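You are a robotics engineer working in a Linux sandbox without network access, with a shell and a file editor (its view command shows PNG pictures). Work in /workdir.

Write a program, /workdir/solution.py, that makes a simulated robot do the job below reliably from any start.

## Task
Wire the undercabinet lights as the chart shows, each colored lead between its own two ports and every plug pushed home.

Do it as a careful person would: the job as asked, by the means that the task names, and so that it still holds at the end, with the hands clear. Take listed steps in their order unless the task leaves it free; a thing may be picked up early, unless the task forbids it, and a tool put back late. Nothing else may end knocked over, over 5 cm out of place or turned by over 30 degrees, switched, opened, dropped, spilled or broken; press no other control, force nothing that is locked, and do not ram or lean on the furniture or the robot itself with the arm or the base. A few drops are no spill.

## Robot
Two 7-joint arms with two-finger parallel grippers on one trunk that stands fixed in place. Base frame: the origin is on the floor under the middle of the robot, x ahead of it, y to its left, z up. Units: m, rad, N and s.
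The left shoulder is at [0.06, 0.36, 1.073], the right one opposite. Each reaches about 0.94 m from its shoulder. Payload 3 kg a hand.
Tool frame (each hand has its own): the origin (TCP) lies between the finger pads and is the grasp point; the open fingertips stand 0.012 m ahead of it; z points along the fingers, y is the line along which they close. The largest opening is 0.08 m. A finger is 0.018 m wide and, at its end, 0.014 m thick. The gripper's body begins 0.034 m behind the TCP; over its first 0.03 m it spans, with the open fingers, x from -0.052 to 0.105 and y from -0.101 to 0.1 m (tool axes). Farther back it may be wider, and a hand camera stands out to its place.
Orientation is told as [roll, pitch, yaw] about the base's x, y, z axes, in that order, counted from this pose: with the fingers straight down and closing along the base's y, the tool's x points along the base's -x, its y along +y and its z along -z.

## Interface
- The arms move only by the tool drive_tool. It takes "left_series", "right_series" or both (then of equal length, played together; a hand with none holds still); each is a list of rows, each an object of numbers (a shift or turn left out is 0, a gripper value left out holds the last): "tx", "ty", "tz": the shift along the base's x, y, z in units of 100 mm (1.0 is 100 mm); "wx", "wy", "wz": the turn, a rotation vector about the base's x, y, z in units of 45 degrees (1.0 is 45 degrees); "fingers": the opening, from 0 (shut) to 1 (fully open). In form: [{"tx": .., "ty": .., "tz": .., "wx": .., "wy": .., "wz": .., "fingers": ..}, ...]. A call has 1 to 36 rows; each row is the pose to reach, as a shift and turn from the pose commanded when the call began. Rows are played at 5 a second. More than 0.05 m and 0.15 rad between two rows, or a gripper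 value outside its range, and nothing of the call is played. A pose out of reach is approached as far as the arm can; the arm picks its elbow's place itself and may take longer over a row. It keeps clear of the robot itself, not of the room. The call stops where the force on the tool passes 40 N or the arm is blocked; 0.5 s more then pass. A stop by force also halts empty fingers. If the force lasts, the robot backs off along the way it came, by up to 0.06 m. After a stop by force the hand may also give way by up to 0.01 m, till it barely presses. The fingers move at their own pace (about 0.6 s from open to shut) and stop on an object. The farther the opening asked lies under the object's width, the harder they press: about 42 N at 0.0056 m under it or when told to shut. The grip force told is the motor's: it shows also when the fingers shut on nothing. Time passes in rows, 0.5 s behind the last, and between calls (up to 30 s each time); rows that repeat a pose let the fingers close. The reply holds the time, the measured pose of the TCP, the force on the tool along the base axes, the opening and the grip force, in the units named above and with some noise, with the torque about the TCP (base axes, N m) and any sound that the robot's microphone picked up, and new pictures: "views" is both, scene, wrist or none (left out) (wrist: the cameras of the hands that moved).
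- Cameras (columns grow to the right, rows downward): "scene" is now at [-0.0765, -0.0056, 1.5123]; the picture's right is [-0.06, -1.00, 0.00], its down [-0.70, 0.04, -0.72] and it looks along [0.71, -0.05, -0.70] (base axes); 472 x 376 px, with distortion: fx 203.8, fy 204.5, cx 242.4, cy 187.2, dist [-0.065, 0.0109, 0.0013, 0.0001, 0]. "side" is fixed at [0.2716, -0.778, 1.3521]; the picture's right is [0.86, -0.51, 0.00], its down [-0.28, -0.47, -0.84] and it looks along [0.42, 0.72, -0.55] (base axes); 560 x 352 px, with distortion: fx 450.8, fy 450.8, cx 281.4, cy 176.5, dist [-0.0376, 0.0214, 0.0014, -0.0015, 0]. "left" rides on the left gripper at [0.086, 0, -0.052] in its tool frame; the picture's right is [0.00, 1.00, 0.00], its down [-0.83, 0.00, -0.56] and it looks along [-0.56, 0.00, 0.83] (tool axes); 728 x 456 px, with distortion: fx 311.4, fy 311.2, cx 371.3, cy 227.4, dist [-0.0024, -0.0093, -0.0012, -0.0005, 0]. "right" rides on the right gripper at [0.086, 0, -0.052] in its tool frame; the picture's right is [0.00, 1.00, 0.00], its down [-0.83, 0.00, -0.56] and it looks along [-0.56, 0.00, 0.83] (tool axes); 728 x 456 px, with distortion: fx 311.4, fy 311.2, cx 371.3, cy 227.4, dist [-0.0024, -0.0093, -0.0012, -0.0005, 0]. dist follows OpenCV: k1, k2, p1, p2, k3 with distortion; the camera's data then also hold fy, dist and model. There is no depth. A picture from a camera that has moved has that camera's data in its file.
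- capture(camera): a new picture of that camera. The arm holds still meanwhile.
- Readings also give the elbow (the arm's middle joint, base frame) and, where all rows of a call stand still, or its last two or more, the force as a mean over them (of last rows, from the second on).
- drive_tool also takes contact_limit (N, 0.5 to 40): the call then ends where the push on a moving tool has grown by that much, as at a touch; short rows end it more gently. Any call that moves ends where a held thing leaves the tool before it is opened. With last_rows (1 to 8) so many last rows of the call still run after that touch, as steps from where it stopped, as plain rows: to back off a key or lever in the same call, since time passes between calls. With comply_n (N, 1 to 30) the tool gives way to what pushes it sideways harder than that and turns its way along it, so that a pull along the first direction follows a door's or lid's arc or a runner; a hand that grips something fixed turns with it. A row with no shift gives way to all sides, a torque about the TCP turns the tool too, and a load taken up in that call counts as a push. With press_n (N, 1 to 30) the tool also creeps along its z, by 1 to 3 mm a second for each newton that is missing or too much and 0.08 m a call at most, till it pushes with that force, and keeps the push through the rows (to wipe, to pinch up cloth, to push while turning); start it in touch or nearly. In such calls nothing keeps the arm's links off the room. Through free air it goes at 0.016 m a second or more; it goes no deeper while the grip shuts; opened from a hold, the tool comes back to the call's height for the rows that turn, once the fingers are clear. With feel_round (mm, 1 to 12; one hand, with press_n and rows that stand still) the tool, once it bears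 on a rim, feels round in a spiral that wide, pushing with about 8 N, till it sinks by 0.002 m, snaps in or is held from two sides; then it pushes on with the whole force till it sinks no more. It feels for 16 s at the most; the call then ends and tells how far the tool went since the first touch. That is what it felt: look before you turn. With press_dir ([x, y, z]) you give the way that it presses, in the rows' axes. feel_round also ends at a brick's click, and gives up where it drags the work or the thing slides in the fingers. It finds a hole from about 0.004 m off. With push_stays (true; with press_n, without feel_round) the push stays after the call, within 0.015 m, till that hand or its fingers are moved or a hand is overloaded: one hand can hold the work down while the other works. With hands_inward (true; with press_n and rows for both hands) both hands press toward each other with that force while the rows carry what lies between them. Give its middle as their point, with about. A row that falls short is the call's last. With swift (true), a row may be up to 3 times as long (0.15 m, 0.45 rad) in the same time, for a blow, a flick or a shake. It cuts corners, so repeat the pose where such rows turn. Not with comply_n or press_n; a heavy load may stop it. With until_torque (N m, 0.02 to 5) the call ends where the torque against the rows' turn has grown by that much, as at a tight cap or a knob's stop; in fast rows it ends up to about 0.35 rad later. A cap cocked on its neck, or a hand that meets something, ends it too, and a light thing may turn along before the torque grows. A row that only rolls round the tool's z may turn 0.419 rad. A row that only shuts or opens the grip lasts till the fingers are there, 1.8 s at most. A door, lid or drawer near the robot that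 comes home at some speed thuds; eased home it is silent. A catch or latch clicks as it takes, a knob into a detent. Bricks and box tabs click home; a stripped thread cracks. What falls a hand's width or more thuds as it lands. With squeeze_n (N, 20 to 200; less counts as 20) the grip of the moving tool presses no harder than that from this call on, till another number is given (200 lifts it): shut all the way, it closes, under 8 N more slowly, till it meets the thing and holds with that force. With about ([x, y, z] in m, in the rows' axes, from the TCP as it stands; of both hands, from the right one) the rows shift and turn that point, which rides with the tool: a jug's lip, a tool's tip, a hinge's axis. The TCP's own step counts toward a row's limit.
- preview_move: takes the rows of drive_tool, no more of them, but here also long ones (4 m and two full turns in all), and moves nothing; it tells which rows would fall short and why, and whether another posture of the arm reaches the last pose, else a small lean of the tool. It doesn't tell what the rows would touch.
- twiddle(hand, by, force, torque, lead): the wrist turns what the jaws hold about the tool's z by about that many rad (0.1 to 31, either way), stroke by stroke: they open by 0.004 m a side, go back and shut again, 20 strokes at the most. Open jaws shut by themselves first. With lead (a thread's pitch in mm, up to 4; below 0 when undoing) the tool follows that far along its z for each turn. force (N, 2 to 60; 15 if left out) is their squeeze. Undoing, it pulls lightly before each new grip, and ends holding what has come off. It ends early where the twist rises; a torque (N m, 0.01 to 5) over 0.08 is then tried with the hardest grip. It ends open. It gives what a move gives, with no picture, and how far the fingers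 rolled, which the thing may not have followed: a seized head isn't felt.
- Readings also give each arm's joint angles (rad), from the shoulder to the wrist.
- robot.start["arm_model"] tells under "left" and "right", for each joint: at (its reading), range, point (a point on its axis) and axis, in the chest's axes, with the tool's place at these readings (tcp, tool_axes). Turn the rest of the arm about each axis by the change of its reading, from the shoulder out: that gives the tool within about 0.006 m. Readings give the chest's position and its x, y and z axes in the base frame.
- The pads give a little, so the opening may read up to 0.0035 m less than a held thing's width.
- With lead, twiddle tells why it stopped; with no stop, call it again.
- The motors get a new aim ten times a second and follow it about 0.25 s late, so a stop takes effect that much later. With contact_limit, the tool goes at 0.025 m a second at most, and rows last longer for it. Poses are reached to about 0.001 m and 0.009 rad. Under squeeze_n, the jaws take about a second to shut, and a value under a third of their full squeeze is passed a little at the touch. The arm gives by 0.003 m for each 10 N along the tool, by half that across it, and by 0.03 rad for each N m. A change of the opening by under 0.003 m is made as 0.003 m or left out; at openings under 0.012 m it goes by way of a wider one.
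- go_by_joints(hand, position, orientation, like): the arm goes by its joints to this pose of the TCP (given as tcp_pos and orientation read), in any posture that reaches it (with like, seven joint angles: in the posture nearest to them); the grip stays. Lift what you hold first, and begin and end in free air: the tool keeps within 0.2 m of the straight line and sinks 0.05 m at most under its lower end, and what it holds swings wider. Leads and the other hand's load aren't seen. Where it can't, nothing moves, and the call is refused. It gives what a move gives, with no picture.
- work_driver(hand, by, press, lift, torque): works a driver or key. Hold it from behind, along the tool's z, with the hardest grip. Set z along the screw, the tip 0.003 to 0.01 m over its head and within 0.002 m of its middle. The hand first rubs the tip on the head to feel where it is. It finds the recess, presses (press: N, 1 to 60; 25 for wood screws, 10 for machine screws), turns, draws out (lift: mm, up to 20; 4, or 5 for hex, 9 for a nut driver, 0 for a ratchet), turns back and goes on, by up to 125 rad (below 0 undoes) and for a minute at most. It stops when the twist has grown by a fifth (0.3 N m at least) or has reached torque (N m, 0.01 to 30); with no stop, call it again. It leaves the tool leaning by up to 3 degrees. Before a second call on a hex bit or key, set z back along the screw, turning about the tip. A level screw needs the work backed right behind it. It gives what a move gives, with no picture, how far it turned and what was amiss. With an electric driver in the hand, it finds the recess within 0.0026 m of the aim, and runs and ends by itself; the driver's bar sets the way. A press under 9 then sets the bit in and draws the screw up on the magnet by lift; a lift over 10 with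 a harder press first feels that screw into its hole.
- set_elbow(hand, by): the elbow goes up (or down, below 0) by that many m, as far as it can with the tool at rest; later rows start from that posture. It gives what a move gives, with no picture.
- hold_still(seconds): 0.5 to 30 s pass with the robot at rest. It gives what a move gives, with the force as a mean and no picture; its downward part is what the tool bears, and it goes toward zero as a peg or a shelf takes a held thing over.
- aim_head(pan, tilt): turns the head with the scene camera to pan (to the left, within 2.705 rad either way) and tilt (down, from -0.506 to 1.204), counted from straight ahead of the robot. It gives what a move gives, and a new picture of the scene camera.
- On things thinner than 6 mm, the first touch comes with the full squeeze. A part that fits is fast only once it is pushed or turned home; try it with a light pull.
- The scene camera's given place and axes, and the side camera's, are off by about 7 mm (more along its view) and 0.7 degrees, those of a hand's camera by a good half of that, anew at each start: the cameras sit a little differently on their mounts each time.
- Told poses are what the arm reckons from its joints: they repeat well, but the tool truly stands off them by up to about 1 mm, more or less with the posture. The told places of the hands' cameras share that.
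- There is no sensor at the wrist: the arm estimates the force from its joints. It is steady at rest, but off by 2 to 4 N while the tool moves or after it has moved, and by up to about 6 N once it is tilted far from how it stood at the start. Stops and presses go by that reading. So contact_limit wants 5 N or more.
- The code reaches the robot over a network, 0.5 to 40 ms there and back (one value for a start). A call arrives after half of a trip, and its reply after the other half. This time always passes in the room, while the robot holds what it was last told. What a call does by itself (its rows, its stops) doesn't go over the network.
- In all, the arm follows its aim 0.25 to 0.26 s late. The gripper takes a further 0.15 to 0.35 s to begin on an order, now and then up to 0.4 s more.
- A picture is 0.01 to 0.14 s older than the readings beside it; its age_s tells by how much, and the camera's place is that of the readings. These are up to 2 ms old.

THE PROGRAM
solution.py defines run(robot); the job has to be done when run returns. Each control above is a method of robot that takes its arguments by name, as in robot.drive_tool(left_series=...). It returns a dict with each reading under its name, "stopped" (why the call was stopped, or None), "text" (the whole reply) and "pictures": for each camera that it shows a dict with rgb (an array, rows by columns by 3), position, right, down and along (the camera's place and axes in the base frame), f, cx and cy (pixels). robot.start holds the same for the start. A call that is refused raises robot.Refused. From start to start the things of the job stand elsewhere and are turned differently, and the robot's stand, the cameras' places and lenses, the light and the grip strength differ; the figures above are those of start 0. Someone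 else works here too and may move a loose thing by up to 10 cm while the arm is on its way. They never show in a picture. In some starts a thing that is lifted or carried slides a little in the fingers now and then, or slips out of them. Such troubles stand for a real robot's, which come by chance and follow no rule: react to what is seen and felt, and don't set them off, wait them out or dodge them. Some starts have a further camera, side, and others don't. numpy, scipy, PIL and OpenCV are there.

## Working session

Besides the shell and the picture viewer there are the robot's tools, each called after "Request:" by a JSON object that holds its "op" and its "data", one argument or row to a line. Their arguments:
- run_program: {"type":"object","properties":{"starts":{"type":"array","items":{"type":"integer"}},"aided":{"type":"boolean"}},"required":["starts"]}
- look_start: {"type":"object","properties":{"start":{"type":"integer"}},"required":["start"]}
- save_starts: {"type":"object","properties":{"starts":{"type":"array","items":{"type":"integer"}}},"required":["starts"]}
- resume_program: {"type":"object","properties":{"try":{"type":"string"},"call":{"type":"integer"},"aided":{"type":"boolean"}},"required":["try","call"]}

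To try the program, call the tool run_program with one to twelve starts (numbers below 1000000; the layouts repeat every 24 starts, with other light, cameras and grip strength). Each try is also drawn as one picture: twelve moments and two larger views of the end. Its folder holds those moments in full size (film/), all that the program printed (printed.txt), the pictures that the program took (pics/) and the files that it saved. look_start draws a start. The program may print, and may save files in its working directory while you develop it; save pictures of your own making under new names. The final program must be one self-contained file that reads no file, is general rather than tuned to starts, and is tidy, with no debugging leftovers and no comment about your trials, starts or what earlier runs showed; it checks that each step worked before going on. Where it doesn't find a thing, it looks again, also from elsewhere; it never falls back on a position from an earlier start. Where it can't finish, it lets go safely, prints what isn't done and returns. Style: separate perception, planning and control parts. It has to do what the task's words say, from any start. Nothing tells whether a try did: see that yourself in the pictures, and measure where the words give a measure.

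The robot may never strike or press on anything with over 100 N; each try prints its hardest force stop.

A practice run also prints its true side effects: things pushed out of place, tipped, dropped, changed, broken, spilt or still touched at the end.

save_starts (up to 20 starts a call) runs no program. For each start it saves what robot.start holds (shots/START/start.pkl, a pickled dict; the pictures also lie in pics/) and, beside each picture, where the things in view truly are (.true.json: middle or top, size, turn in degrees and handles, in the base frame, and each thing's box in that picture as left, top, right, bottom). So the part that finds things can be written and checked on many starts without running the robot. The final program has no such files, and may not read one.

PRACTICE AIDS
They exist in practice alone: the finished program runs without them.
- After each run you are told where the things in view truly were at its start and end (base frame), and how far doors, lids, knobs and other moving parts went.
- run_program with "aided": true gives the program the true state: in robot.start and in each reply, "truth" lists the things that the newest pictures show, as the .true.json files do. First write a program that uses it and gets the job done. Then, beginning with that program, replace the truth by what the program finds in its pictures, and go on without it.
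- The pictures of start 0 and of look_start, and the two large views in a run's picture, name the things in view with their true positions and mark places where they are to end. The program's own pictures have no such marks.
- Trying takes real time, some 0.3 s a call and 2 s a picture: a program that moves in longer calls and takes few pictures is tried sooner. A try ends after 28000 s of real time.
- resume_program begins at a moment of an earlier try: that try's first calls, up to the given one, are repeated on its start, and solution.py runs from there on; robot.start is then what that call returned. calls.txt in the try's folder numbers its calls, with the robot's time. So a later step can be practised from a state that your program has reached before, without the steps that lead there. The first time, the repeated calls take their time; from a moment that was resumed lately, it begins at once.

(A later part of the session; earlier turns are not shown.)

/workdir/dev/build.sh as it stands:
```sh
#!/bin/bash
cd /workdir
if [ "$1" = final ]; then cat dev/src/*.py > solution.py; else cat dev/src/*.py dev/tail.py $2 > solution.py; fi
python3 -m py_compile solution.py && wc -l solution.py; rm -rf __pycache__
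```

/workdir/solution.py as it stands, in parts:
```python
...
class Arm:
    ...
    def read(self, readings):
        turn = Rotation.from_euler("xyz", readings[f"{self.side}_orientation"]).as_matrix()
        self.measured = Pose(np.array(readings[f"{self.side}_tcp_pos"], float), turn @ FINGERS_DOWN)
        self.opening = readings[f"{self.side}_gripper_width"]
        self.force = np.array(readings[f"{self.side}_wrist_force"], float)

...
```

```bash
cd /workdir/dev; cp -r src src_021; sed -n 75,200p src/10_view.py; cat src/20_bench.py src/30_colour.py
```

```text
    @cached_property
    def detail(self):
        logs = np.log(self.rgb.astype(np.float32) + 12.0)
        return cv2.GaussianBlur(logs, (0, 0), 0.8) - cv2.GaussianBlur(logs, (0, 0), 3.0)

    @cached_property
    def evidence(self):
        return colour_evidence(self)


def matched_features(views):
    """Rows for what two views have in common: both views' numbers and a ray of each."""
    sift = cv2.SIFT_create(1500, contrastThreshold=0.012, enable_precise_upscale=True)
    rays, codes = [], []
    for view in views:
        mask = cv2.erode(view.clear, np.ones((25, 25))).astype(np.uint8)
        points, described = sift.detectAndCompute(cv2.cvtColor(view.rgb, cv2.COLOR_RGB2GRAY), mask)
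        rays.append(view.local_rays(np.reshape([point.pt for point in points], (-1, 2))))
        codes.append(described)
    rows = [np.r_[i, j, rays[i][best.queryIdx], rays[j][best.trainIdx]]
            for i, j in itertools.combinations(range(len(views)), 2) if min(len(rays[i]), len(rays[j])) > 1
            for best, second in cv2.BFMatcher().knnMatch(codes[i], codes[j], k=2)
            if best.distance < 0.75 * second.distance]
    return np.reshape(rows, (-1, 8))


def tracked_patches(views, origin, step_right, step_down, size):
    """Rows like those of matched_features, but finer, for a plane that is roughly known."""
    grid = (origin, step_right, step_down, size)
    flats, masks = [], []
    for view in views:
        grey = np.log(view.flatten(view.rgb, *grid).mean(2, dtype=np.float32) + 12.0)
        detail = cv2.GaussianBlur(grey, (0, 0), 1.2) - cv2.GaussianBlur(grey, (0, 0), 6.0)
        flats.append((128 + 127 * np.tanh(detail / 0.1)).astype(np.uint8))
        masks.append(cv2.erode(view.flatten(view.clear, *grid), np.ones((31, 31))) > 0.99)

    def track(start, end, spots):
        return cv2.calcOpticalFlowPyrLK(flats[start], flats[end], spots, None, winSize=(21, 21), maxLevel=2)[0]

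    def rays(view, spots):
        return unit((origin + spots @ np.array([step_right, step_down]) - view.pose.p) @ view.pose.axes)

    rows = [np.zeros((0, 8))]
    for i, j in itertools.combinations(range(len(views)), 2):
        here = cv2.goodFeaturesToTrack(flats[i], 80, 0.05, 12, mask=np.uint8(masks[i] & masks[j]), blockSize=9)
        if here is not None:
            there = track(i, j, here)
            good = ((np.linalg.norm(track(j, i, there) - here, axis=-1) < 0.5)
                    & (np.linalg.norm(there - here, axis=-1) < 14.0))
            numbers = np.tile([i, j], (good.sum(), 1))
            rows.append(np.c_[numbers, rays(views[i], here[good]), rays(views[j], there[good])])
    return np.vstack(rows)


def meet(poses, rows):
    """Where each pair of rays meets, by what angle they miss, and which pairs are usable."""
    axes, places = np.array([pose.axes for pose in poses]), np.array([pose.p for pose in poses])
    first, second = rows[:, :2].astype(int).T
    a = np.einsum("nij,nj->ni", axes[first], rows[:, 2:5])
    b = np.einsum("nij,nj->ni", axes[second], rows[:, 5:8])
    baseline = places[second] - places[first]
    normal = np.cross(a, b)
    square = (normal ** 2).sum(1) + 1e-12
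    s = (np.cross(baseline, b) * normal).sum(1) / square
    t = (np.cross(baseline, a) * normal).sum(1) / square
    gap = (baseline * normal).sum(1) / np.sqrt(square)
    usable = (np.minimum(s, t) > 0.05) & (np.maximum(s, t) < 0.7) & (square > 0.01)
    return places[first] + a * s[:, None], gap / (np.hypot(s, t) + 1e-9), usable


def densest(values, reach, share=1.0):
    """Which values lie in the most crowded interval that reaches this far each way.

    With a share under 1, the lowest interval that has this share of that crowd is taken instead.
    """
    ordered = np.sort(values)
    counts = np.searchsorted(ordered, ordered + 2 * reach) - np.arange(len(ordered))
    return abs(values - ordered[np.argmax(counts >= share * counts.max())] - reach) <= reach


def on_bench_top(points, usable):
    """The numbers of the points in the most crowded level near the bench top."""
    near = np.flatnonzero(usable & (abs(points[:, 2]) < 0.012) & (points[:, 0] < -0.01))
    if len(near) < 30:
        raise Trouble("too little of the bench top was seen")
    return near[densest(points[near, 2], 0.0012)]


def calibrate_mount(views, rows, tolerances, top_known=False):
    """The camera's offset from the views' poses that makes the rays meet, and where they meet.

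    If the height of the bench top is known, the rays to the top must also meet on it.
    """

    def offset(x):
        return Pose(x[3:], Rotation.from_rotvec(x[:3]).as_matrix())

    def misses(x):
        points, angles, usable = meet([view.pose @ offset(x) for view in views], rows)
        return points, angles * views[0].matrix[0, 0], usable

    def residuals(x, keep, level):
        points, pixels, _ = misses(x)
        return np.r_[pixels[keep], points[level, 2] / 0.001, x / spread]

    x = np.zeros(6)
    spread = np.repeat([0.02, 0.01], 3)
    for tolerance in tolerances:
        points, pixels, usable = misses(x)
        keep = usable & (abs(pixels) < tolerance)
        level = on_bench_top(points, keep) if top_known else []
        x = least_squares(residuals, x, args=(keep, level), loss="soft_l1", f_scale=tolerance / 6, x_scale=spread).x
    points, pixels, usable = misses(x)
    keep = usable & (abs(pixels) < 1.2)
    if keep.sum() < max(100, 0.4 * usable.sum()):
        raise Trouble("the views of a hand camera do not agree")
    return offset(x), points[keep]


# --------------------------------------------------------------------------------------
# Perception: the bench, the ports and the chart
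# --------------------------------------------------------------------------------------


def thinned(points, cell):
    """One of the points from each cell of this size, so that busy patches count for no more."""
    return points[np.unique(np.floor(points / cell), axis=0, return_index=True)[1]]


def rough_top(points):
    """The height of the lowest wide level that these points lie on."""
    heights = thinned(points, (0.03, 0.03, 0.003))[:, 2]
    heights = heights[heights < heights[densest(heights, 0.003, share=0.45)].max() + 0.025]
    return np.median(heights[densest(heights, 0.003)])


def find_bench(points, top, least_length):
    """The bench frame, from the height of the top and from points along the devices' fronts."""
    raised = thinned(points[abs(points[:, 2] - top - 0.032) < 0.022], (0.001, 0.004, 0.004))
    if len(raised) < 20:
        raise Trouble("the row of devices was not found")
    fronts = raised[max((densest(raised @ frame(heading)[:, 0], 0.003)
                         for heading in np.linspace(-0.4, 0.4, 161)), key=np.sum)]
    right, left = np.percentile(fronts[:, 1], (1, 99))
    if len(fronts) < 80 * least_length or left - right < least_length:
        raise Trouble("the row of devices was not found")
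    middle = (left + right) / 2
    slope, offset = least_squares(lambda line: np.polyval(line, raised[:, 1] - middle) - raised[:, 0],
                                  np.polyfit(fronts[:, 1] - middle, fronts[:, 0], 1), loss="cauchy", f_scale=0.0007).x
    return Pose(np.array([offset, middle, top]), frame(-np.arctan(slope)))


def refine_calibration(views):
    """Corrections to the camera's mount and to the bench frame, from the top and the fronts."""
    top = ((0.01 - BENCH_DEPTH, -0.5, 0.0), (0.0, 0.001, 0.0), (0.001, 0.0, 0.0), (1000, 230))
    fronts = ((0.0, -0.45, 0.004), (0.0, 0.0006, 0.0), (0.0, 0.0, 0.0006), (1500, 85))
    rows = np.vstack([tracked_patches(views, *plane) for plane in (top, fronts)])
    mount, points = calibrate_mount(views, rows, (6.0, 3.0, 1.8), top_known=True)
    bench = find_bench(points, 0.0, 0.25)
    return mount, bench.shifted(-bench.axes[:, 1] * (bench.p @ bench.axes[:, 1]))


def finger_offset(views):
    """How far to the right of the tool's middle the camera sees the middle between the open fingers."""
    view = views[-1]
    grey = np.median([np.log(each.rgb.mean(2, dtype=np.float32) + 12.0) for each in views], 0)
    ys, zs = view.opening / 2 + np.arange(-0.006, 0.006, 0.0001), np.linspace(-0.003, 0.0, 10)
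    edges = []
    for sign in (1, -1):
        pad = np.stack(np.broadcast_arrays(-0.0085, sign * ys[None, :], zs[:, None]), -1)
        profile = sample(grey, view.project(pad, View.CAMERA_IN_TOOL @ view.mount)).mean(0)
        edges.append(ys[ndimage.gaussian_filter1d(profile, 3.0, order=1).argmin()])
    return (edges[0] - edges[1]) / 2 if abs(sum(edges) - view.opening) < 0.002 else 0.0


def hole_map(views, ys, zs):
    """How much each place on the devices' fronts looks like a round dark hole."""
    step = ys[1] - ys[0]
    places = np.stack(np.broadcast_arrays(0.0, ys[None, :], zs[:, None]), -1)
    total, weights = np.zeros(places.shape[:2]), np.full(places.shape[:2], 1e-3)
    radius = 1.7 * HOLE_RADIUS / step
    for view in views:
        grid = (places[0, 0], (0.0, step, 0.0), (0.0, 0.0, step), (len(ys), len(zs)))
        grey = np.log(view.flatten(view.rgb, *grid).mean(2, dtype=np.float32) + 12.0)
        grey = cv2.GaussianBlur(grey, (0, 0), 0.3 * HOLE_RADIUS / step)
        rim = [np.roll(grey, (round(radius * np.sin(a)), round(radius * np.cos(a))), (0, 1))
               for a in np.arange(12) * np.pi / 6]
        depth = np.clip(np.min(rim, 0) - grey, 0.0, 0.5)
        sight = places - view.pose.p
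        distance = np.linalg.norm(sight, axis=-1)
        seen = cv2.erode(view.flatten(view.clear, *grid), np.ones((9, 9)))
        weight = seen * (sight[..., 0] / distance * (0.25 / distance) ** 2) ** 2
        total += weight * depth
        weights += weight
    return cv2.GaussianBlur(total / weights, (0, 0), 0.4 * HOLE_RADIUS / step)


def sideways_gap(views, other_views):
    """How much farther to the left one camera sees the middle ports than the other."""
    step = 0.0005
    ys, zs = np.arange(-0.2, 0.2, step), np.arange(*PORT_BAND, step)
    first, second = (hole_map(group, ys, zs)[8:-8].max(0) for group in (views, other_views))
    return step * max(range(-16, 17), key=lambda shift: first @ np.roll(second, shift))


def find_ports(views, count):
    """The mouths of the ports, from left to right."""
    step = 0.0005
    ys = np.arange(-0.55, 0.55, step)
    zs = np.arange(PORT_BAND[0] - 0.008, PORT_BAND[1] + 0.008, step)
    holes = hole_map(views, ys, zs)
    holes[(zs < PORT_BAND[0]) | (zs > PORT_BAND[1])] = 0.0

    def peaks_along(row):
        profile = holes[row - 2:row + 3].max(0)
        peaks = np.flatnonzero(profile == ndimage.maximum_filter1d(profile, round(0.04 / step)))
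        peaks = peaks[np.argsort(-profile[peaks])][:count + 1]
        return peaks, profile[peaks]

    row = max(range(2, len(zs) - 2), key=lambda row: np.sqrt(peaks_along(row)[1][:count]).sum())
    columns, strengths = peaks_along(row)
    if strengths[count - 1] < max(0.04, 1.5 * strengths[count]):
        raise Trouble("the ports could not all be made out")
    columns = np.sort(columns[:count])[::-1]
    height = np.median(zs[row - 5 + holes[row - 5:row + 6, columns].argmax(0)])
    return np.array([(0.0, y, height) for y in ys[columns]])


def runs_of(mask):
    """The first and the one-past-last index of each run of true values."""
    return np.flatnonzero(np.diff(np.r_[False, mask, False])).reshape(-1, 2)


def chart_inks(view):
    """Masks of the chart's filled wires by colour, and how dark each pixel is on its paper."""
    logs = np.log(view.rgb.astype(np.float32) + 10.0)
    paper = cv2.morphologyEx(cv2.GaussianBlur(logs, (0, 0), 1.0), cv2.MORPH_CLOSE, np.ones((17, 17)))
    red, green, blue = np.moveaxis(cv2.GaussianBlur(logs, (0, 0), 0.7) - paper, 2, 0)
    darkness = -(red + green + blue) / 3
    inks = {"red": red - green > 0.5,
            "yellow": (green - blue > 0.5) & (abs(red - green) < 0.35),
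            "green": (green - red > 0.35) & (green - blue > 0.2),
            "blue": (blue - red > 0.4) & (blue - green > 0.2),
            "black": (darkness > 0.85) & (np.ptp([red, green, blue], axis=0) < 0.3)}
    return inks, darkness


def legs_on_line(inks, darkness):
    """The colours of the wires in order, if this line crosses each wire twice and no more."""
    legs = []
    for colour, ink in inks.items():
        runs = [run for run in runs_of(ink) if run[1] - run[0] > 1]
        if len(runs) != 2 or np.ptp(runs, axis=1).max() > 14:
            return None
        legs += [(run.mean() - 0.5, colour) for run in runs]
    filled = np.array([place for place, _ in legs])
    pitch = np.diff(np.sort(filled)).min()
    places = np.arange(len(darkness))
    distance = abs(places[:, None] - filled).min(1)
    free = (distance > 0.5 * pitch) & (distance < 3.0 * pitch)
    outlines = ndimage.gaussian_filter1d(darkness * free, 0.2 * pitch + 0.5)
    outlines -= np.median(outlines[free])
    found = []
    for _ in range(3):
        found.append((outlines.argmax(), outlines.max()))
        outlines[abs(places - outlines.argmax()) < 0.8 * pitch] = 0.0
    if found[1][1] < 2.0 * found[2][1]:
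        return None
    legs += [(place, "white") for place, _ in found[:2]]
    return tuple(colour for _, colour in sorted(legs))


def read_chart(view):
    """The colour of the lead that belongs in each port, from left to right."""
    inks, darkness = chart_inks(view)
    rows, columns = np.nonzero(inks["green"] | inks["blue"] | inks["red"])
    height, width = darkness.shape
    across = np.arange(width)[::-1 if view.pose.axes[1, 0] > 0 else 1]
    votes = Counter()
    for row, slope in itertools.product(np.unique(rows // 2 * 2), np.linspace(-0.3, 0.3, 21)):
        line = (np.clip(row + slope * (across - columns.mean()), 0, height - 1).astype(int), across)
        votes[legs_on_line({colour: ink[line] for colour, ink in inks.items()}, darkness[line])] += 1
    del votes[None]
    if votes.total() < 6 or max(votes.values()) < 0.75 * votes.total():
        raise Trouble("the chart could not be read")
    return votes.most_common(1)[0][0]


# --------------------------------------------------------------------------------------
# Perception: the leads
# --------------------------------------------------------------------------------------


def bench_behind(view):
    """Where the picture has the free bench top, in front of the devices, for a background."""
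    height, width = view.clear.shape
    rays = view.rays(np.stack(np.meshgrid(np.arange(0, width, 2), np.arange(0, height, 2)), -1))
    x, y, _ = np.moveaxis(view.pose.p + rays * view.pose.p[2] / np.maximum(-rays[..., 2:], 1e-3), 2, 0)
    inside = (x > -BENCH_DEPTH) & (x < -0.001) & (abs(y) < BENCH_HALF_WIDTH)
    return cv2.resize(inside.astype(np.float32), (width, height)) * view.clear


def against_wood(view, bench):
    """The picture's logarithm less that of the wood around each place."""
    logs = np.log(cv2.GaussianBlur(view.rgb.astype(np.float32), (0, 0), 0.6) + 8.0)
    small, on_bench = logs[::4, ::4], bench[::4, ::4] >= 0.5 * bench.max()
    wood = np.median(small[on_bench], 0)
    coded = np.clip(128.5 + 150 * (small - wood) * on_bench[..., None], 0, 255).astype(np.uint8)
    window = int(0.007 * view.matrix[0, 0] / view.pose.p[2]) * 2 + 1
    local = (cv2.medianBlur(coded, window).astype(np.float32) - 128) / 150
    return logs - wood - 0.7 * cv2.resize(cv2.blur(local, (3, 3)), bench.shape[::-1])


def colour_evidence(view):
    """For each lead colour a picture: 1 where it shows, -1 where not, 0 where that is open."""
    bench = bench_behind(view)
    red, green, blue = np.moveaxis(against_wood(view, bench), 2, 0)
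    light = (red + green + blue) / 3
    shown = {"red": ramp(red - green, 0.15, 0.6) * ramp(green - blue - (red - green), 0.3, -0.1),
             "yellow": ramp(green - blue, 0.25, 0.75) * ramp(red - green, 0.55, 0.3),
             "green": ramp(green - red, 0.15, 0.55) * ramp(green - blue, -0.2, 0.0),
             "blue": ramp(blue - green, 0.25, 0.6) * ramp(green - red, 0.1, 0.25)}
    hued = np.max(list(shown.values()), 0)
    greyness = cv2.GaussianBlur(blue - red - 0.13 * light, (0, 0), 0.6)
    shown["black"] = (ramp(-light, 0.2, 0.55) * ramp(greyness - 0.08 * light, 0.09, 0.23)
                      * ramp(cv2.dilate(hued, np.ones((3, 3))), 0.7, 0.3))
    others = np.maximum(hued, shown["black"])
    shown["white"] = (ramp(greyness + 0.12 * np.maximum(light, 0.0), 0.1, 0.22) * ramp(light, -0.45, -0.2)
                      * ramp(cv2.dilate(others, np.ones((5, 5))), 0.7, 0.3))
    anything = np.maximum(others, shown["white"] * bench)
    return {colour: ((2 * value - 1 + 0.8 * np.maximum(anything - value, 0.0))
                     * (bench if colour in ("black", "white") else view.clear)).astype(np.float32)
            for colour, value in shown.items()}
```

```bash
cd /workdir/dev; ./build.sh final; cd ..; awk 'length>120{print FILENAME": "FNR}' solution.py; python3 - <<'EOF'
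import ast,re
s=open('/workdir/solution.py').read();t=ast.parse(s)
names=set()
for n in ast.walk(t):
    if isinstance(n,(ast.FunctionDef,ast.ClassDef)): names.add(n.name)
    if isinstance(n,ast.Name) and isinstance(n.ctx,ast.Store): names.add(n.id)
    if isinstance(n,ast.Attribute) and isinstance(n.ctx,ast.Store): names.add(n.attr)
    if isinstance(n,ast.alias): names.add(n.asname or n.name)
print([n for n in names if len(re.findall(r'\b%s\b'%re.escape(n),s))<2])
print(re.findall(r'\n{4,}',s), s[-200:])
print([l for l in s.split('\n') if re.search(r'\b(open|print|pickle|truth)\b\(',l)])
EOF
```

```text
1858 solution.py
['__matmul__', '__iter__']
[]    print(f"Nothing is wired: {trouble}.")
        return
    try:
        wiring.wire()
    except robot.Refused as refusal:
        print(f"A move was refused: {refusal}")
    print(wiring.report())

['        print(f"Nothing is wired: {trouble}.")', '        print(f"A move was refused: {refusal}")', '    print(wiring.report())']
```

Request:
{"op": "run_program", "data": {
  "starts": [4008,4009,4010,4011,4012,4013,4014,4015,4016,4017,4018,4019]
}}

```text
start 4008: the program ran to its end; ended at 737 s after 314 calls; force stops 0; side effects: none; picture: runs/022_start4008/film.png
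truly, at the start (base frame, m): yellow lead middle [0.532, 0.249, 0.74]; yellow plug middle [0.628, 0.227, 0.747], turned -119.0 degrees; yellow plug middle [0.601, 0.179, 0.747], turned -119.0 degrees; red lead middle [0.562, 0.1, 0.742]; red plug middle [0.658, 0.126, 0.747], turned -91.0 degrees; red plug middle [0.657, 0.07, 0.747], turned -91.0 degrees; blue lead middle [0.663, -0.023, 0.743]; blue plug middle [0.752, 0.021, 0.747], turned -80.0 degrees; blue plug middle [0.762, -0.034, 0.747], turned -80.0 degrees; black lead middle [0.659, -0.168, 0.743]; black plug middle [0.743, -0.116, 0.747], turned -74.0 degrees; black plug middle [0.758, -0.17, 0.747], turned -74.0 degrees; white lead middle [0.688, -0.334, 0.743]; white plug middle [0.75, -0.252, 0.747], turned -58.0 degrees; white plug middle [0.779, -0.299, 0.747], turned -58.0 degrees; green lead middle [0.534, -0.31, 0.741]
truly, at the end (base frame, m): yellow lead middle [0.719, 0.113, 0.765]; yellow plug middle [0.786, 0.045, 0.775], turned -90.0 degrees; yellow plug middle [0.785, 0.155, 0.776], turned -90.0 degrees; red lead middle [0.694, 0.158, 0.755]; red plug middle [0.785, 0.225, 0.774], turned -90.0 degrees; red plug middle [0.785, 0.09, 0.774], turned -90.0 degrees; blue lead middle [0.693, -0.138, 0.757]; blue plug middle [0.786, -0.078, 0.775], turned -90.0 degrees; blue plug middle [0.786, -0.199, 0.775], turned -90.0 degrees; black lead middle [0.695, -0.079, 0.758]; black plug middle [0.786, 0.0, 0.775], turned -90.0 degrees; black plug middle [0.786, -0.154, 0.775], turned -90.0 degrees; white lead middle [0.691, -0.336, 0.758]; white plug middle [0.785, -0.289, 0.775], turned -90.0 degrees; white plug middle [0.786, -0.364, 0.775], turned -90.0 degrees; green lead middle [0.727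, -0.349, 0.765]
All plugs are home.

start 4009: the program ran to its end; ended at 473 s after 214 calls; force stops 0; side effects: none; picture: runs/022_start4009/film.png
truly, at the start (base frame, m): yellow lead middle [0.644, 0.245, 0.743]; yellow plug middle [0.74, 0.22, 0.747], turned -121.0 degrees; yellow plug middle [0.711, 0.172, 0.747], turned -121.0 degrees; red lead middle [0.631, 0.097, 0.743]; red plug middle [0.725, 0.128, 0.747], turned -88.0 degrees; red plug middle [0.727, 0.072, 0.747], turned -88.0 degrees; blue lead middle [0.656, -0.031, 0.744]; blue plug middle [0.757, 0.002, 0.747], turned -87.0 degrees; blue plug middle [0.745, -0.051, 0.747], turned -82.0 degrees; black lead middle [0.641, -0.118, 0.745]; black plug middle [0.734, -0.103, 0.747], turned -100.0 degrees; black plug middle [0.736, -0.155, 0.747], turned -96.0 degrees; white lead middle [0.609, -0.256, 0.743]; white plug middle [0.704, -0.227, 0.747], turned -89.0 degrees; white plug middle [0.705, -0.283, 0.747], turned -89.0 degrees; green lead middle [0.621, -0.376, 0.743]
truly, at the end (base frame, m): yellow lead middle [0.693, 0.096, 0.757]; yellow plug middle [0.785, 0.155, 0.776], turned -90.0 degrees; yellow plug middle [0.786, 0.045, 0.775], turned -90.0 degrees; red lead middle [0.694, 0.158, 0.758]; red plug middle [0.786, 0.225, 0.775], turned -90.0 degrees; red plug middle [0.786, 0.09, 0.775], turned -90.0 degrees; blue lead middle [0.693, -0.137, 0.758]; blue plug middle [0.786, -0.078, 0.775], turned -90.0 degrees; blue plug middle [0.786, -0.198, 0.775], turned -90.0 degrees; black lead middle [0.696, -0.077, 0.757]; black plug middle [0.786, 0.0, 0.775], turned -90.0 degrees; black plug middle [0.786, -0.153, 0.775], turned -90.0 degrees; white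 lead middle [0.692, -0.326, 0.757]; white plug middle [0.786, -0.289, 0.775], turned -90.0 degrees; white plug middle [0.786, -0.364, 0.775], turned -90.0 degrees; green lead middle [0.703, -0.349, 0.762]
All plugs are home.

start 4010: the program ran to its end; ended at 564 s after 247 calls; force stops 0; side effects: none; picture: runs/022_start4010/film.png
truly, at the start (base frame, m): yellow lead middle [0.606, 0.381, 0.743]; yellow plug middle [0.703, 0.395, 0.747], turned -98.0 degrees; yellow plug middle [0.695, 0.339, 0.747], turned -98.0 degrees; red lead middle [0.65, 0.297, 0.743]; red plug middle [0.753, 0.286, 0.747], turned -126.0 degrees; red plug middle [0.721, 0.241, 0.747], turned -126.0 degrees; blue lead middle [0.55, 0.104, 0.742]; blue plug middle [0.646, 0.131, 0.747], turned -91.0 degrees; blue plug middle [0.645, 0.075, 0.747], turned -91.0 degrees; black lead middle [0.624, -0.024, 0.743]; black plug middle [0.707, 0.03, 0.747], turned -73.0 degrees; black plug middle [0.723, -0.024, 0.747], turned -73.0 degrees; white lead middle [0.585, -0.122, 0.743]; white plug middle [0.679, -0.091, 0.747], turned -89.0 degrees; white plug middle [0.681, -0.147, 0.747], turned -89.0 degrees; green lead middle [0.575, -0.28, 0.743]
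truly, at the end (base frame, m): yellow lead middle [0.698, 0.271, 0.759]; yellow plug middle [0.786, 0.305, 0.775], turned -91.0 degrees; yellow plug middle [0.786, 0.195, 0.776], turned -90.0 degrees; red lead middle [0.696, 0.294, 0.757]; red plug middle [0.786, 0.375, 0.775], turned -90.0 degrees; red plug middle [0.786, 0.24, 0.775], turned -91.0 degrees; blue lead middle [0.693, 0.012, 0.757]; blue plug middle [0.786, 0.072, 0.775], turned -90.0 degrees; blue plug middle [0.786, -0.049, 0.775], turned -90.0 degrees; black lead middle [0.695, 0.071, 0.758]; black plug middle [0.786, 0.15, 0.775], turned -90.0 degrees; black plug middle [0.786, -0.004, 0.775], turned -90.0 degrees; white lead middle [0.692, -0.175, 0.757]; white plug middle [0.786, -0.139, 0.775], turned -90.0 degrees; white plug middle [0.786, -0.214, 0.775], turned -90.0 degrees; green lead middle [0.703, -0.2, 0.761]
All plugs are home.

start 4011: the program ran to its end; ended at 821 s after 343 calls; force stops 4, the hardest at 45 N; side effects: none; picture: runs/022_start4011/film.png
truly, at the start (base frame, m): yellow lead middle [0.637, 0.163, 0.743]; yellow plug middle [0.716, 0.223, 0.747], turned -69.0 degrees; yellow plug middle [0.736, 0.17, 0.747], turned -69.0 degrees; red lead middle [0.651, 0.084, 0.744]; red plug middle [0.747, 0.055, 0.747], turned -123.0 degrees; red plug middle [0.715, 0.009, 0.747], turned -123.0 degrees; blue lead middle [0.584, -0.116, 0.743]; blue plug middle [0.673, -0.062, 0.747], turned -70.0 degrees; blue plug middle [0.682, -0.13, 0.747], turned -82.0 degrees; black lead middle [0.659, -0.185, 0.743]; black plug middle [0.753, -0.155, 0.747], turned -90.0 degrees; black plug middle [0.755, -0.211, 0.747], turned -88.0 degrees; white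 lead middle [0.662, -0.311, 0.743]; white plug middle [0.747, -0.26, 0.747], turned -75.0 degrees; white plug middle [0.762, -0.314, 0.747], turned -75.0 degrees; green lead middle [0.664, -0.5, 0.743]
truly, at the end (base frame, m): yellow lead middle [0.693, 0.051, 0.757]; yellow plug middle [0.786, 0.105, 0.775], turned -90.0 degrees; yellow plug middle [0.786, -0.005, 0.775], turned -90.0 degrees; red lead middle [0.762, 0.137, 0.806]; red plug middle [0.786, 0.176, 0.775], turned 88.0 degrees; red plug middle [0.786, 0.04, 0.775], turned -90.0 degrees; blue lead middle [0.693, -0.179, 0.759]; blue plug middle [0.786, -0.128, 0.775], turned -90.0 degrees; blue plug middle [0.786, -0.248, 0.775], turned -91.0 degrees; black lead middle [0.708, -0.156, 0.763]; black plug middle [0.786, -0.05, 0.775], turned -89.0 degrees; black plug middle [0.786, -0.204, 0.775], turned -90.0 degrees; white lead middle [0.692, -0.377, 0.757]; white plug middle [0.786, -0.339, 0.775], turned -90.0 degrees; white plug middle [0.786, -0.414, 0.775], turned -90.0 degrees; green lead middle [0.703, -0.398, 0.763]
All plugs are home.

start 4012: the program ran to its end; ended at 501 s after 225 calls; force stops 0; side effects: none; picture: runs/022_start4012/film.png
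truly, at the start (base frame, m): yellow lead middle [0.601, 0.26, 0.743]; yellow plug middle [0.698, 0.276, 0.747], turned -97.0 degrees; yellow plug middle [0.692, 0.221, 0.747], turned -97.0 degrees; red lead middle [0.648, 0.094, 0.743]; red plug middle [0.716, 0.166, 0.747], turned -60.0 degrees; red plug middle [0.744, 0.118, 0.747], turned -60.0 degrees; blue lead middle [0.558, -0.001, 0.742]; blue plug middle [0.651, 0.031, 0.747], turned -87.0 degrees; blue plug middle [0.654, -0.025, 0.747], turned -87.0 degrees; black lead middle [0.669, -0.061, 0.743]; black plug middle [0.756, 0.0, 0.747], turned -96.0 degrees; black plug middle [0.749, -0.056, 0.747], turned -96.0 degrees; white lead middle [0.634, -0.244, 0.744]; white plug middle [0.736, -0.245, 0.747], turned -106.0 degrees; white plug middle [0.715, -0.3, 0.749], turned -107.0 degrees; green lead middle [0.661, -0.323, 0.743]
truly, at the end (base frame, m): yellow lead middle [0.693, 0.152, 0.757]; yellow plug middle [0.786, 0.205, 0.775], turned -90.0 degrees; yellow plug middle [0.786, 0.095, 0.775], turned -90.0 degrees; red lead middle [0.694, 0.203, 0.757]; red plug middle [0.786, 0.275, 0.775], turned -90.0 degrees; red plug middle [0.786, 0.14, 0.775], turned -90.0 degrees; blue lead middle [0.694, -0.09, 0.757]; blue plug middle [0.785, -0.028, 0.775], turned -90.0 degrees; blue plug middle [0.786, -0.148, 0.775], turned -90.0 degrees; black lead middle [0.757, -0.047, 0.773]; black plug middle [0.786, 0.05, 0.775], turned -90.0 degrees; black plug middle [0.786, -0.103, 0.775], turned -90.0 degrees; white lead middle [0.692, -0.274, 0.757]; white plug middle [0.786, -0.238, 0.775], turned -90.0 degrees; white plug middle [0.786, -0.314, 0.775], turned -90.0 degrees; green lead middle [0.703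, -0.3, 0.763]
All plugs are home.

start 4013: the program ran to its end; ended at 545 s after 257 calls; force stops 0; side effects: none; picture: runs/022_start4013/film.png
truly, at the start (base frame, m): yellow lead middle [0.55, 0.417, 0.742]; yellow plug middle [0.648, 0.404, 0.747], turned -113.0 degrees; yellow plug middle [0.626, 0.353, 0.747], turned -113.0 degrees; red lead middle [0.6, 0.262, 0.743]; red plug middle [0.692, 0.296, 0.747], turned -85.0 degrees; red plug middle [0.697, 0.241, 0.747], turned -88.0 degrees; blue lead middle [0.639, 0.168, 0.743]; blue plug middle [0.736, 0.145, 0.747], turned -120.0 degrees; blue plug middle [0.708, 0.097, 0.747], turned -120.0 degrees; black lead middle [0.633, -0.04, 0.743]; black plug middle [0.724, 0.001, 0.747], turned -82.0 degrees; black plug middle [0.732, -0.054, 0.747], turned -82.0 degrees; white lead middle [0.628, -0.206, 0.744]; white plug middle [0.71, -0.147, 0.747], turned -73.0 degrees; white plug middle [0.725, -0.201, 0.748], turned -69.0 degrees; green lead middle [0.65, -0.295, 0.745]
truly, at the end (base frame, m): yellow lead middle [0.693, 0.25, 0.758]; yellow plug middle [0.786, 0.305, 0.775], turned -90.0 degrees; yellow plug middle [0.786, 0.195, 0.775], turned -90.0 degrees; red lead middle [0.694, 0.305, 0.758]; red plug middle [0.786, 0.375, 0.775], turned -90.0 degrees; red plug middle [0.786, 0.24, 0.775], turned -90.0 degrees; blue lead middle [0.693, 0.01, 0.757]; blue plug middle [0.785, 0.071, 0.775], turned -87.0 degrees; blue plug middle [0.786, -0.049, 0.775], turned -90.0 degrees; black lead middle [0.698, 0.07, 0.763]; black plug middle [0.786, 0.15, 0.774], turned -90.0 degrees; black plug middle [0.786, -0.004, 0.775], turned -90.0 degrees; white lead middle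 [0.691, -0.17, 0.762]; white plug middle [0.785, -0.139, 0.775], turned -90.0 degrees; white plug middle [0.729, -0.115, 0.752], turned 42.0 degrees; green lead middle [0.705, -0.205, 0.767]
Not done: white in port 11 from the left.

start 4014: the program ran to its end; ended at 679 s after 287 calls; force stops 7, the hardest at 54 N; side effects: none; picture: runs/022_start4014/film.png
truly, at the start (base frame, m): yellow lead middle [0.584, 0.238, 0.743]; yellow plug middle [0.681, 0.216, 0.747], turned -119.0 degrees; yellow plug middle [0.653, 0.167, 0.747], turned -119.0 degrees; red lead middle [0.578, 0.046, 0.743]; red plug middle [0.672, 0.079, 0.747], turned -87.0 degrees; red plug middle [0.675, 0.023, 0.747], turned -87.0 degrees; blue lead middle [0.641, -0.076, 0.743]; blue plug middle [0.736, -0.047, 0.747], turned -89.0 degrees; blue plug middle [0.736, -0.103, 0.747], turned -89.0 degrees; black lead middle [0.669, -0.199, 0.743]; black plug middle [0.743, -0.146, 0.747], turned -58.0 degrees; black plug middle [0.772, -0.193, 0.747], turned -58.0 degrees; white lead middle [0.613, -0.276, 0.743]; white plug middle [0.707, -0.246, 0.747], turned -89.0 degrees; white plug middle [0.709, -0.302, 0.747], turned -89.0 degrees; green lead middle [0.606, -0.424, 0.743]
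truly, at the end (base frame, m): yellow lead middle [0.693, 0.101, 0.757]; yellow plug middle [0.786, 0.155, 0.775], turned -90.0 degrees; yellow plug middle [0.786, 0.045, 0.775], turned -90.0 degrees; red lead middle [0.694, 0.158, 0.759]; red plug middle [0.786, 0.225, 0.775], turned -90.0 degrees; red plug middle [0.786, 0.09, 0.775], turned -90.0 degrees; blue lead middle [0.695, -0.121, 0.759]; blue plug middle [0.786, -0.078, 0.775], turned -90.0 degrees; blue plug middle [0.786, -0.199, 0.775], turned -90.0 degrees; black lead middle [0.699, -0.093, 0.763]; black plug middle [0.786, -0.001, 0.775], turned -89.0 degrees; black plug middle [0.786, -0.154, 0.775], turned -90.0 degrees; white lead middle [0.709, -0.347, 0.764]; white plug middle [0.786, -0.289, 0.775], turned -97.0 degrees; white plug middle [0.786, -0.364, 0.775], turned -90.0 degrees; green lead middle [0.702, -0.347, 0.77]
All plugs are home.

start 4015: the program ran to its end; ended at 490 s after 214 calls; force stops 0; side effects: none; picture: runs/022_start4015/film.png
truly, at the start (base frame, m): yellow lead middle [0.639, 0.239, 0.743]; yellow plug middle [0.735, 0.217, 0.747], turned -119.0 degrees; yellow plug middle [0.708, 0.168, 0.747], turned -119.0 degrees; red lead middle [0.594, 0.055, 0.743]; red plug middle [0.691, 0.08, 0.747], turned -92.0 degrees; red plug middle [0.688, 0.024, 0.747], turned -92.0 degrees; blue lead middle [0.599, -0.151, 0.743]; blue plug middle [0.677, -0.09, 0.747], turned -68.0 degrees; blue plug middle [0.698, -0.142, 0.747], turned -68.0 degrees; black lead middle [0.668, -0.238, 0.743]; black plug middle [0.756, -0.191, 0.747], turned -78.0 degrees; black plug middle [0.767, -0.246, 0.747], turned -78.0 degrees; white lead middle [0.598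, -0.261, 0.744]; white plug middle [0.692, -0.295, 0.747], turned -125.0 degrees; white plug middle [0.658, -0.339, 0.747], turned -127.0 degrees; green lead middle [0.618, -0.409, 0.743]
truly, at the end (base frame, m): yellow lead middle [0.76, 0.007, 0.786]; yellow plug middle [0.786, 0.105, 0.775], turned -89.0 degrees; yellow plug middle [0.786, -0.005, 0.775], turned -90.0 degrees; red lead middle [0.694, 0.108, 0.757]; red plug middle [0.786, 0.175, 0.775], turned -90.0 degrees; red plug middle [0.786, 0.04, 0.775], turned -90.0 degrees; blue lead middle [0.697, -0.167, 0.758]; blue plug middle [0.786, -0.128, 0.775], turned -90.0 degrees; blue plug middle [0.786, -0.248, 0.775], turned -91.0 degrees; black lead middle [0.698, -0.138, 0.76]; black plug middle [0.783, -0.049, 0.775], turned -93.0 degrees; black plug middle [0.786, -0.203, 0.775], turned -90.0 degrees; white lead middle [0.692, -0.377, 0.758]; white plug middle [0.786, -0.338, 0.775], turned -90.0 degrees; white plug middle [0.786, -0.414, 0.775], turned -90.0 degrees; green lead middle [0.705, -0.399, 0.757]
All plugs are home.

start 4016: the program ran to its end; ended at 427 s after 192 calls; force stops 0; side effects: none; picture: runs/022_start4016/film.png
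truly, at the start (base frame, m): yellow lead middle [0.593, 0.275, 0.743]; yellow plug middle [0.692, 0.277, 0.747], turned -105.0 degrees; yellow plug middle [0.677, 0.223, 0.747], turned -105.0 degrees; red lead middle [0.597, 0.069, 0.743]; red plug middle [0.664, 0.142, 0.747], turned -59.0 degrees; red plug middle [0.693, 0.094, 0.747], turned -58.0 degrees; blue lead middle [0.555, 0.009, 0.744]; blue plug middle [0.65, 0.031, 0.747], turned -97.0 degrees; blue plug middle [0.65, -0.029, 0.747], turned -93.0 degrees; black lead middle [0.595, -0.157, 0.743]; black plug middle [0.679, -0.102, 0.747], turned -73.0 degrees; black plug middle [0.694, -0.156, 0.748], turned -75.0 degrees; white lead middle [0.628, -0.212, 0.744]; white plug middle [0.728, -0.222, 0.747], turned -109.0 degrees; white plug middle [0.706, -0.272, 0.747], turned -112.0 degrees; green lead middle [0.645, -0.384, 0.743]
truly, at the end (base frame, m): yellow lead middle [0.693, 0.15, 0.757]; yellow plug middle [0.786, 0.205, 0.775], turned -90.0 degrees; yellow plug middle [0.786, 0.095, 0.775], turned -90.0 degrees; red lead middle [0.694, 0.202, 0.758]; red plug middle [0.785, 0.275, 0.776], turned -90.0 degrees; red plug middle [0.786, 0.14, 0.775], turned -90.0 degrees; blue lead middle [0.693, -0.088, 0.757]; blue plug middle [0.786, -0.028, 0.775], turned -90.0 degrees; blue plug middle [0.786, -0.148, 0.775], turned -90.0 degrees; black lead middle [0.728, -0.074, 0.765]; black plug middle [0.785, 0.049, 0.775], turned -87.0 degrees; black plug middle [0.785, -0.104, 0.775], turned -89.0 degrees; white lead middle [0.718, -0.229, 0.765]; white plug middle [0.786, -0.238, 0.775], turned -90.0 degrees; white plug middle [0.786, -0.314, 0.775], turned -90.0 degrees; green lead middle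 [0.703, -0.297, 0.763]
All plugs are home.

start 4017: the program ran to its end; ended at 513 s after 220 calls; force stops 1, the hardest at 40 N; side effects: none; picture: runs/022_start4017/film.png
truly, at the start (base frame, m): yellow lead middle [0.661, 0.277, 0.743]; yellow plug middle [0.757, 0.298, 0.747], turned -94.0 degrees; yellow plug middle [0.753, 0.242, 0.747], turned -94.0 degrees; red lead middle [0.551, 0.007, 0.742]; red plug middle [0.648, 0.029, 0.747], turned -94.0 degrees; red plug middle [0.645, -0.028, 0.748], turned -95.0 degrees; blue lead middle [0.641, -0.029, 0.744]; blue plug middle [0.744, 0.001, 0.747], turned -112.0 degrees; blue plug middle [0.723, -0.05, 0.747], turned -112.0 degrees; black lead middle [0.63, -0.219, 0.743]; black plug middle [0.72, -0.175, 0.747], turned -82.0 degrees; black plug middle [0.728, -0.231, 0.747], turned -80.0 degrees; white lead middle [0.625, -0.289, 0.744]; white plug middle [0.718, -0.267, 0.747], turned -95.0 degrees; white plug middle [0.723, -0.323, 0.747], turned -93.0 degrees; green lead middle [0.533, -0.332, 0.741]
truly, at the end (base frame, m): yellow lead middle [0.693, 0.1, 0.757]; yellow plug middle [0.786, 0.155, 0.775], turned -90.0 degrees; yellow plug middle [0.786, 0.045, 0.775], turned -90.0 degrees; red lead middle [0.701, 0.147, 0.772]; red plug middle [0.785, 0.09, 0.774], turned -165.0 degrees; red plug middle [0.786, 0.225, 0.775], turned -89.0 degrees; blue lead middle [0.698, -0.162, 0.758]; blue plug middle [0.786, -0.078, 0.775], turned -90.0 degrees; blue plug middle [0.786, -0.199, 0.775], turned -90.0 degrees; black lead middle [0.696, -0.08, 0.758]; black plug middle [0.785, 0.0, 0.775], turned -90.0 degrees; black plug middle [0.786, -0.154, 0.775], turned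 -90.0 degrees; white lead middle [0.693, -0.32, 0.756]; white plug middle [0.786, -0.289, 0.775], turned -90.0 degrees; white plug middle [0.786, -0.364, 0.775], turned -90.0 degrees; green lead middle [0.729, -0.349, 0.766]
All plugs are home.

start 4018: the program ran to its end; ended at 521 s after 235 calls; force stops 0; side effects: none; picture: runs/022_start4018/film.png
truly, at the start (base frame, m): yellow lead middle [0.641, 0.447, 0.743]; yellow plug middle [0.733, 0.411, 0.747], turned -128.0 degrees; yellow plug middle [0.699, 0.367, 0.747], turned -128.0 degrees; red lead middle [0.675, 0.164, 0.743]; red plug middle [0.746, 0.233, 0.747], turned -62.0 degrees; red plug middle [0.772, 0.184, 0.747], turned -62.0 degrees; blue lead middle [0.621, 0.079, 0.744]; blue plug middle [0.694, 0.151, 0.748], turned -59.0 degrees; blue plug middle [0.715, 0.099, 0.747], turned -61.0 degrees; black lead middle [0.622, 0.008, 0.745]; black plug middle [0.721, -0.008, 0.747], turned -114.0 degrees; black plug middle [0.696, -0.056, 0.747], turned -115.0 degrees; white lead middle [0.613, -0.127, 0.743]; white plug middle [0.71, -0.115, 0.747], turned -97.0 degrees; white plug middle [0.704, -0.17, 0.747], turned -102.0 degrees; green lead middle [0.572, -0.221, 0.743]
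truly, at the end (base frame, m): yellow lead middle [0.698, 0.269, 0.758]; yellow plug middle [0.786, 0.305, 0.775], turned -90.0 degrees; yellow plug middle [0.786, 0.195, 0.775], turned -90.0 degrees; red lead middle [0.701, 0.295, 0.775]; red plug middle [0.786, 0.375, 0.775], turned -90.0 degrees; red plug middle [0.786, 0.24, 0.775], turned -174.0 degrees; blue lead middle [0.698, 0.019, 0.759]; blue plug middle [0.786, 0.072, 0.775], turned -90.0 degrees; blue plug middle [0.786, -0.049, 0.775], turned -90.0 degrees; black lead middle [0.701, 0.059, 0.757]; black plug middle [0.786, 0.149, 0.775], turned -89.0 degrees; black plug middle [0.786, -0.004, 0.775], turned -90.0 degrees; white lead middle [0.692, -0.174, 0.756]; white plug middle [0.786, -0.139, 0.775], turned -90.0 degrees; white plug middle [0.785, -0.214, 0.774], turned -90.0 degrees; green lead middle [0.703, -0.2, 0.762]
All plugs are home.

start 4019: the program ran to its end; ended at 470 s after 207 calls; force stops 1, the hardest at 40 N; side effects: none; picture: runs/022_start4019/film.png
truly, at the start (base frame, m): yellow lead middle [0.646, 0.23, 0.743]; yellow plug middle [0.745, 0.228, 0.747], turned -107.0 degrees; yellow plug middle [0.729, 0.174, 0.747], turned -107.0 degrees; red lead middle [0.589, 0.112, 0.743]; red plug middle [0.689, 0.11, 0.747], turned -107.0 degrees; red plug middle [0.672, 0.057, 0.747], turned -107.0 degrees; blue lead middle [0.659, -0.073, 0.743]; blue plug middle [0.743, -0.021, 0.747], turned -75.0 degrees; blue plug middle [0.758, -0.075, 0.747], turned -75.0 degrees; black lead middle [0.602, -0.16, 0.743]; black plug middle [0.702, -0.153, 0.747], turned -103.0 degrees; black plug middle [0.689, -0.208, 0.747], turned -103.0 degrees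; white lead middle [0.652, -0.262, 0.743]; white plug middle [0.75, -0.247, 0.747], turned -98.0 degrees; white plug middle [0.742, -0.303, 0.747], turned -98.0 degrees; green lead middle [0.671, -0.521, 0.743]
truly, at the end (base frame, m): yellow lead middle [0.695, 0.117, 0.759]; yellow plug middle [0.786, 0.155, 0.775], turned -90.0 degrees; yellow plug middle [0.786, 0.045, 0.775], turned -91.0 degrees; red lead middle [0.697, 0.141, 0.758]; red plug middle [0.786, 0.225, 0.775], turned -90.0 degrees; red plug middle [0.786, 0.09, 0.775], turned -90.0 degrees; blue lead middle [0.693, -0.137, 0.757]; blue plug middle [0.786, -0.078, 0.775], turned -90.0 degrees; blue plug middle [0.786, -0.198, 0.775], turned -91.0 degrees; black lead middle [0.698, -0.088, 0.757]; black plug middle [0.786, 0.0, 0.775], turned -90.0 degrees; black plug middle [0.786, -0.153, 0.775], turned -90.0 degrees; white lead middle [0.692, -0.327, 0.757]; white plug middle [0.786, -0.289, 0.775], turned -90.0 degrees; white plug middle [0.786, -0.364, 0.775], turned -90.0 degrees; green lead middle [0.703, -0.348, 0.762]
All plugs are home.
```

```bash
cd /workdir/runs; ls 022_start4013 022_start4013/film | head -40; ls 022_start4013/pics | grep png | tail -22; tail -32 022_start4013/calls.txt | cut -c1-220
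```

```text
022_start4013:
calls.txt
film
film.png
pics
printed.txt
solution.py

022_start4013/film:
00_0s.png
01_22s.png
02_46s.png
03_78s.png
04_108s.png
05_152s.png
06_182s.png
07_232s.png
08_289s.png
09_361s.png
10_449s.png
11_545s.png
273_left.png
273_right.png
275_left.png
275_right.png
277_right.png
283_left.png
283_right.png
284_left.png
284_right.png
286_right.png
293_left.png
293_right.png
294_left.png
294_right.png
295_left.png
295_right.png
296_left.png
296_right.png
297_left.png
297_right.png
298_left.png
298_right.png
226 489.0 s drive_tool
227 489.0 s capture
228 491.4 s drive_tool
229 493.3 s drive_tool
230 494.4 s drive_tool
231 495.8 s drive_tool
232 497.7 s drive_tool
233 499.6 s drive_tool
234 501.0 s drive_tool
235 503.7 s drive_tool
236 503.8 s capture
237 505.7 s drive_tool
238 507.6 s drive_tool
239 508.7 s drive_tool
240 510.0 s drive_tool
241 513.5 s drive_tool
242 515.4 s drive_tool
243 517.0 s drive_tool
244 520.8 s drive_tool
245 520.8 s capture
246 523.8 s drive_tool
247 526.0 s drive_tool
248 527.1 s drive_tool
249 528.4 s drive_tool
250 530.3 s drive_tool
251 532.3 s drive_tool
252 533.9 s drive_tool
253 535.9 s drive_tool
254 537.8 s drive_tool
255 540.6 s drive_tool
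256 542.3 s drive_tool
257 545.3 s drive_tool
```

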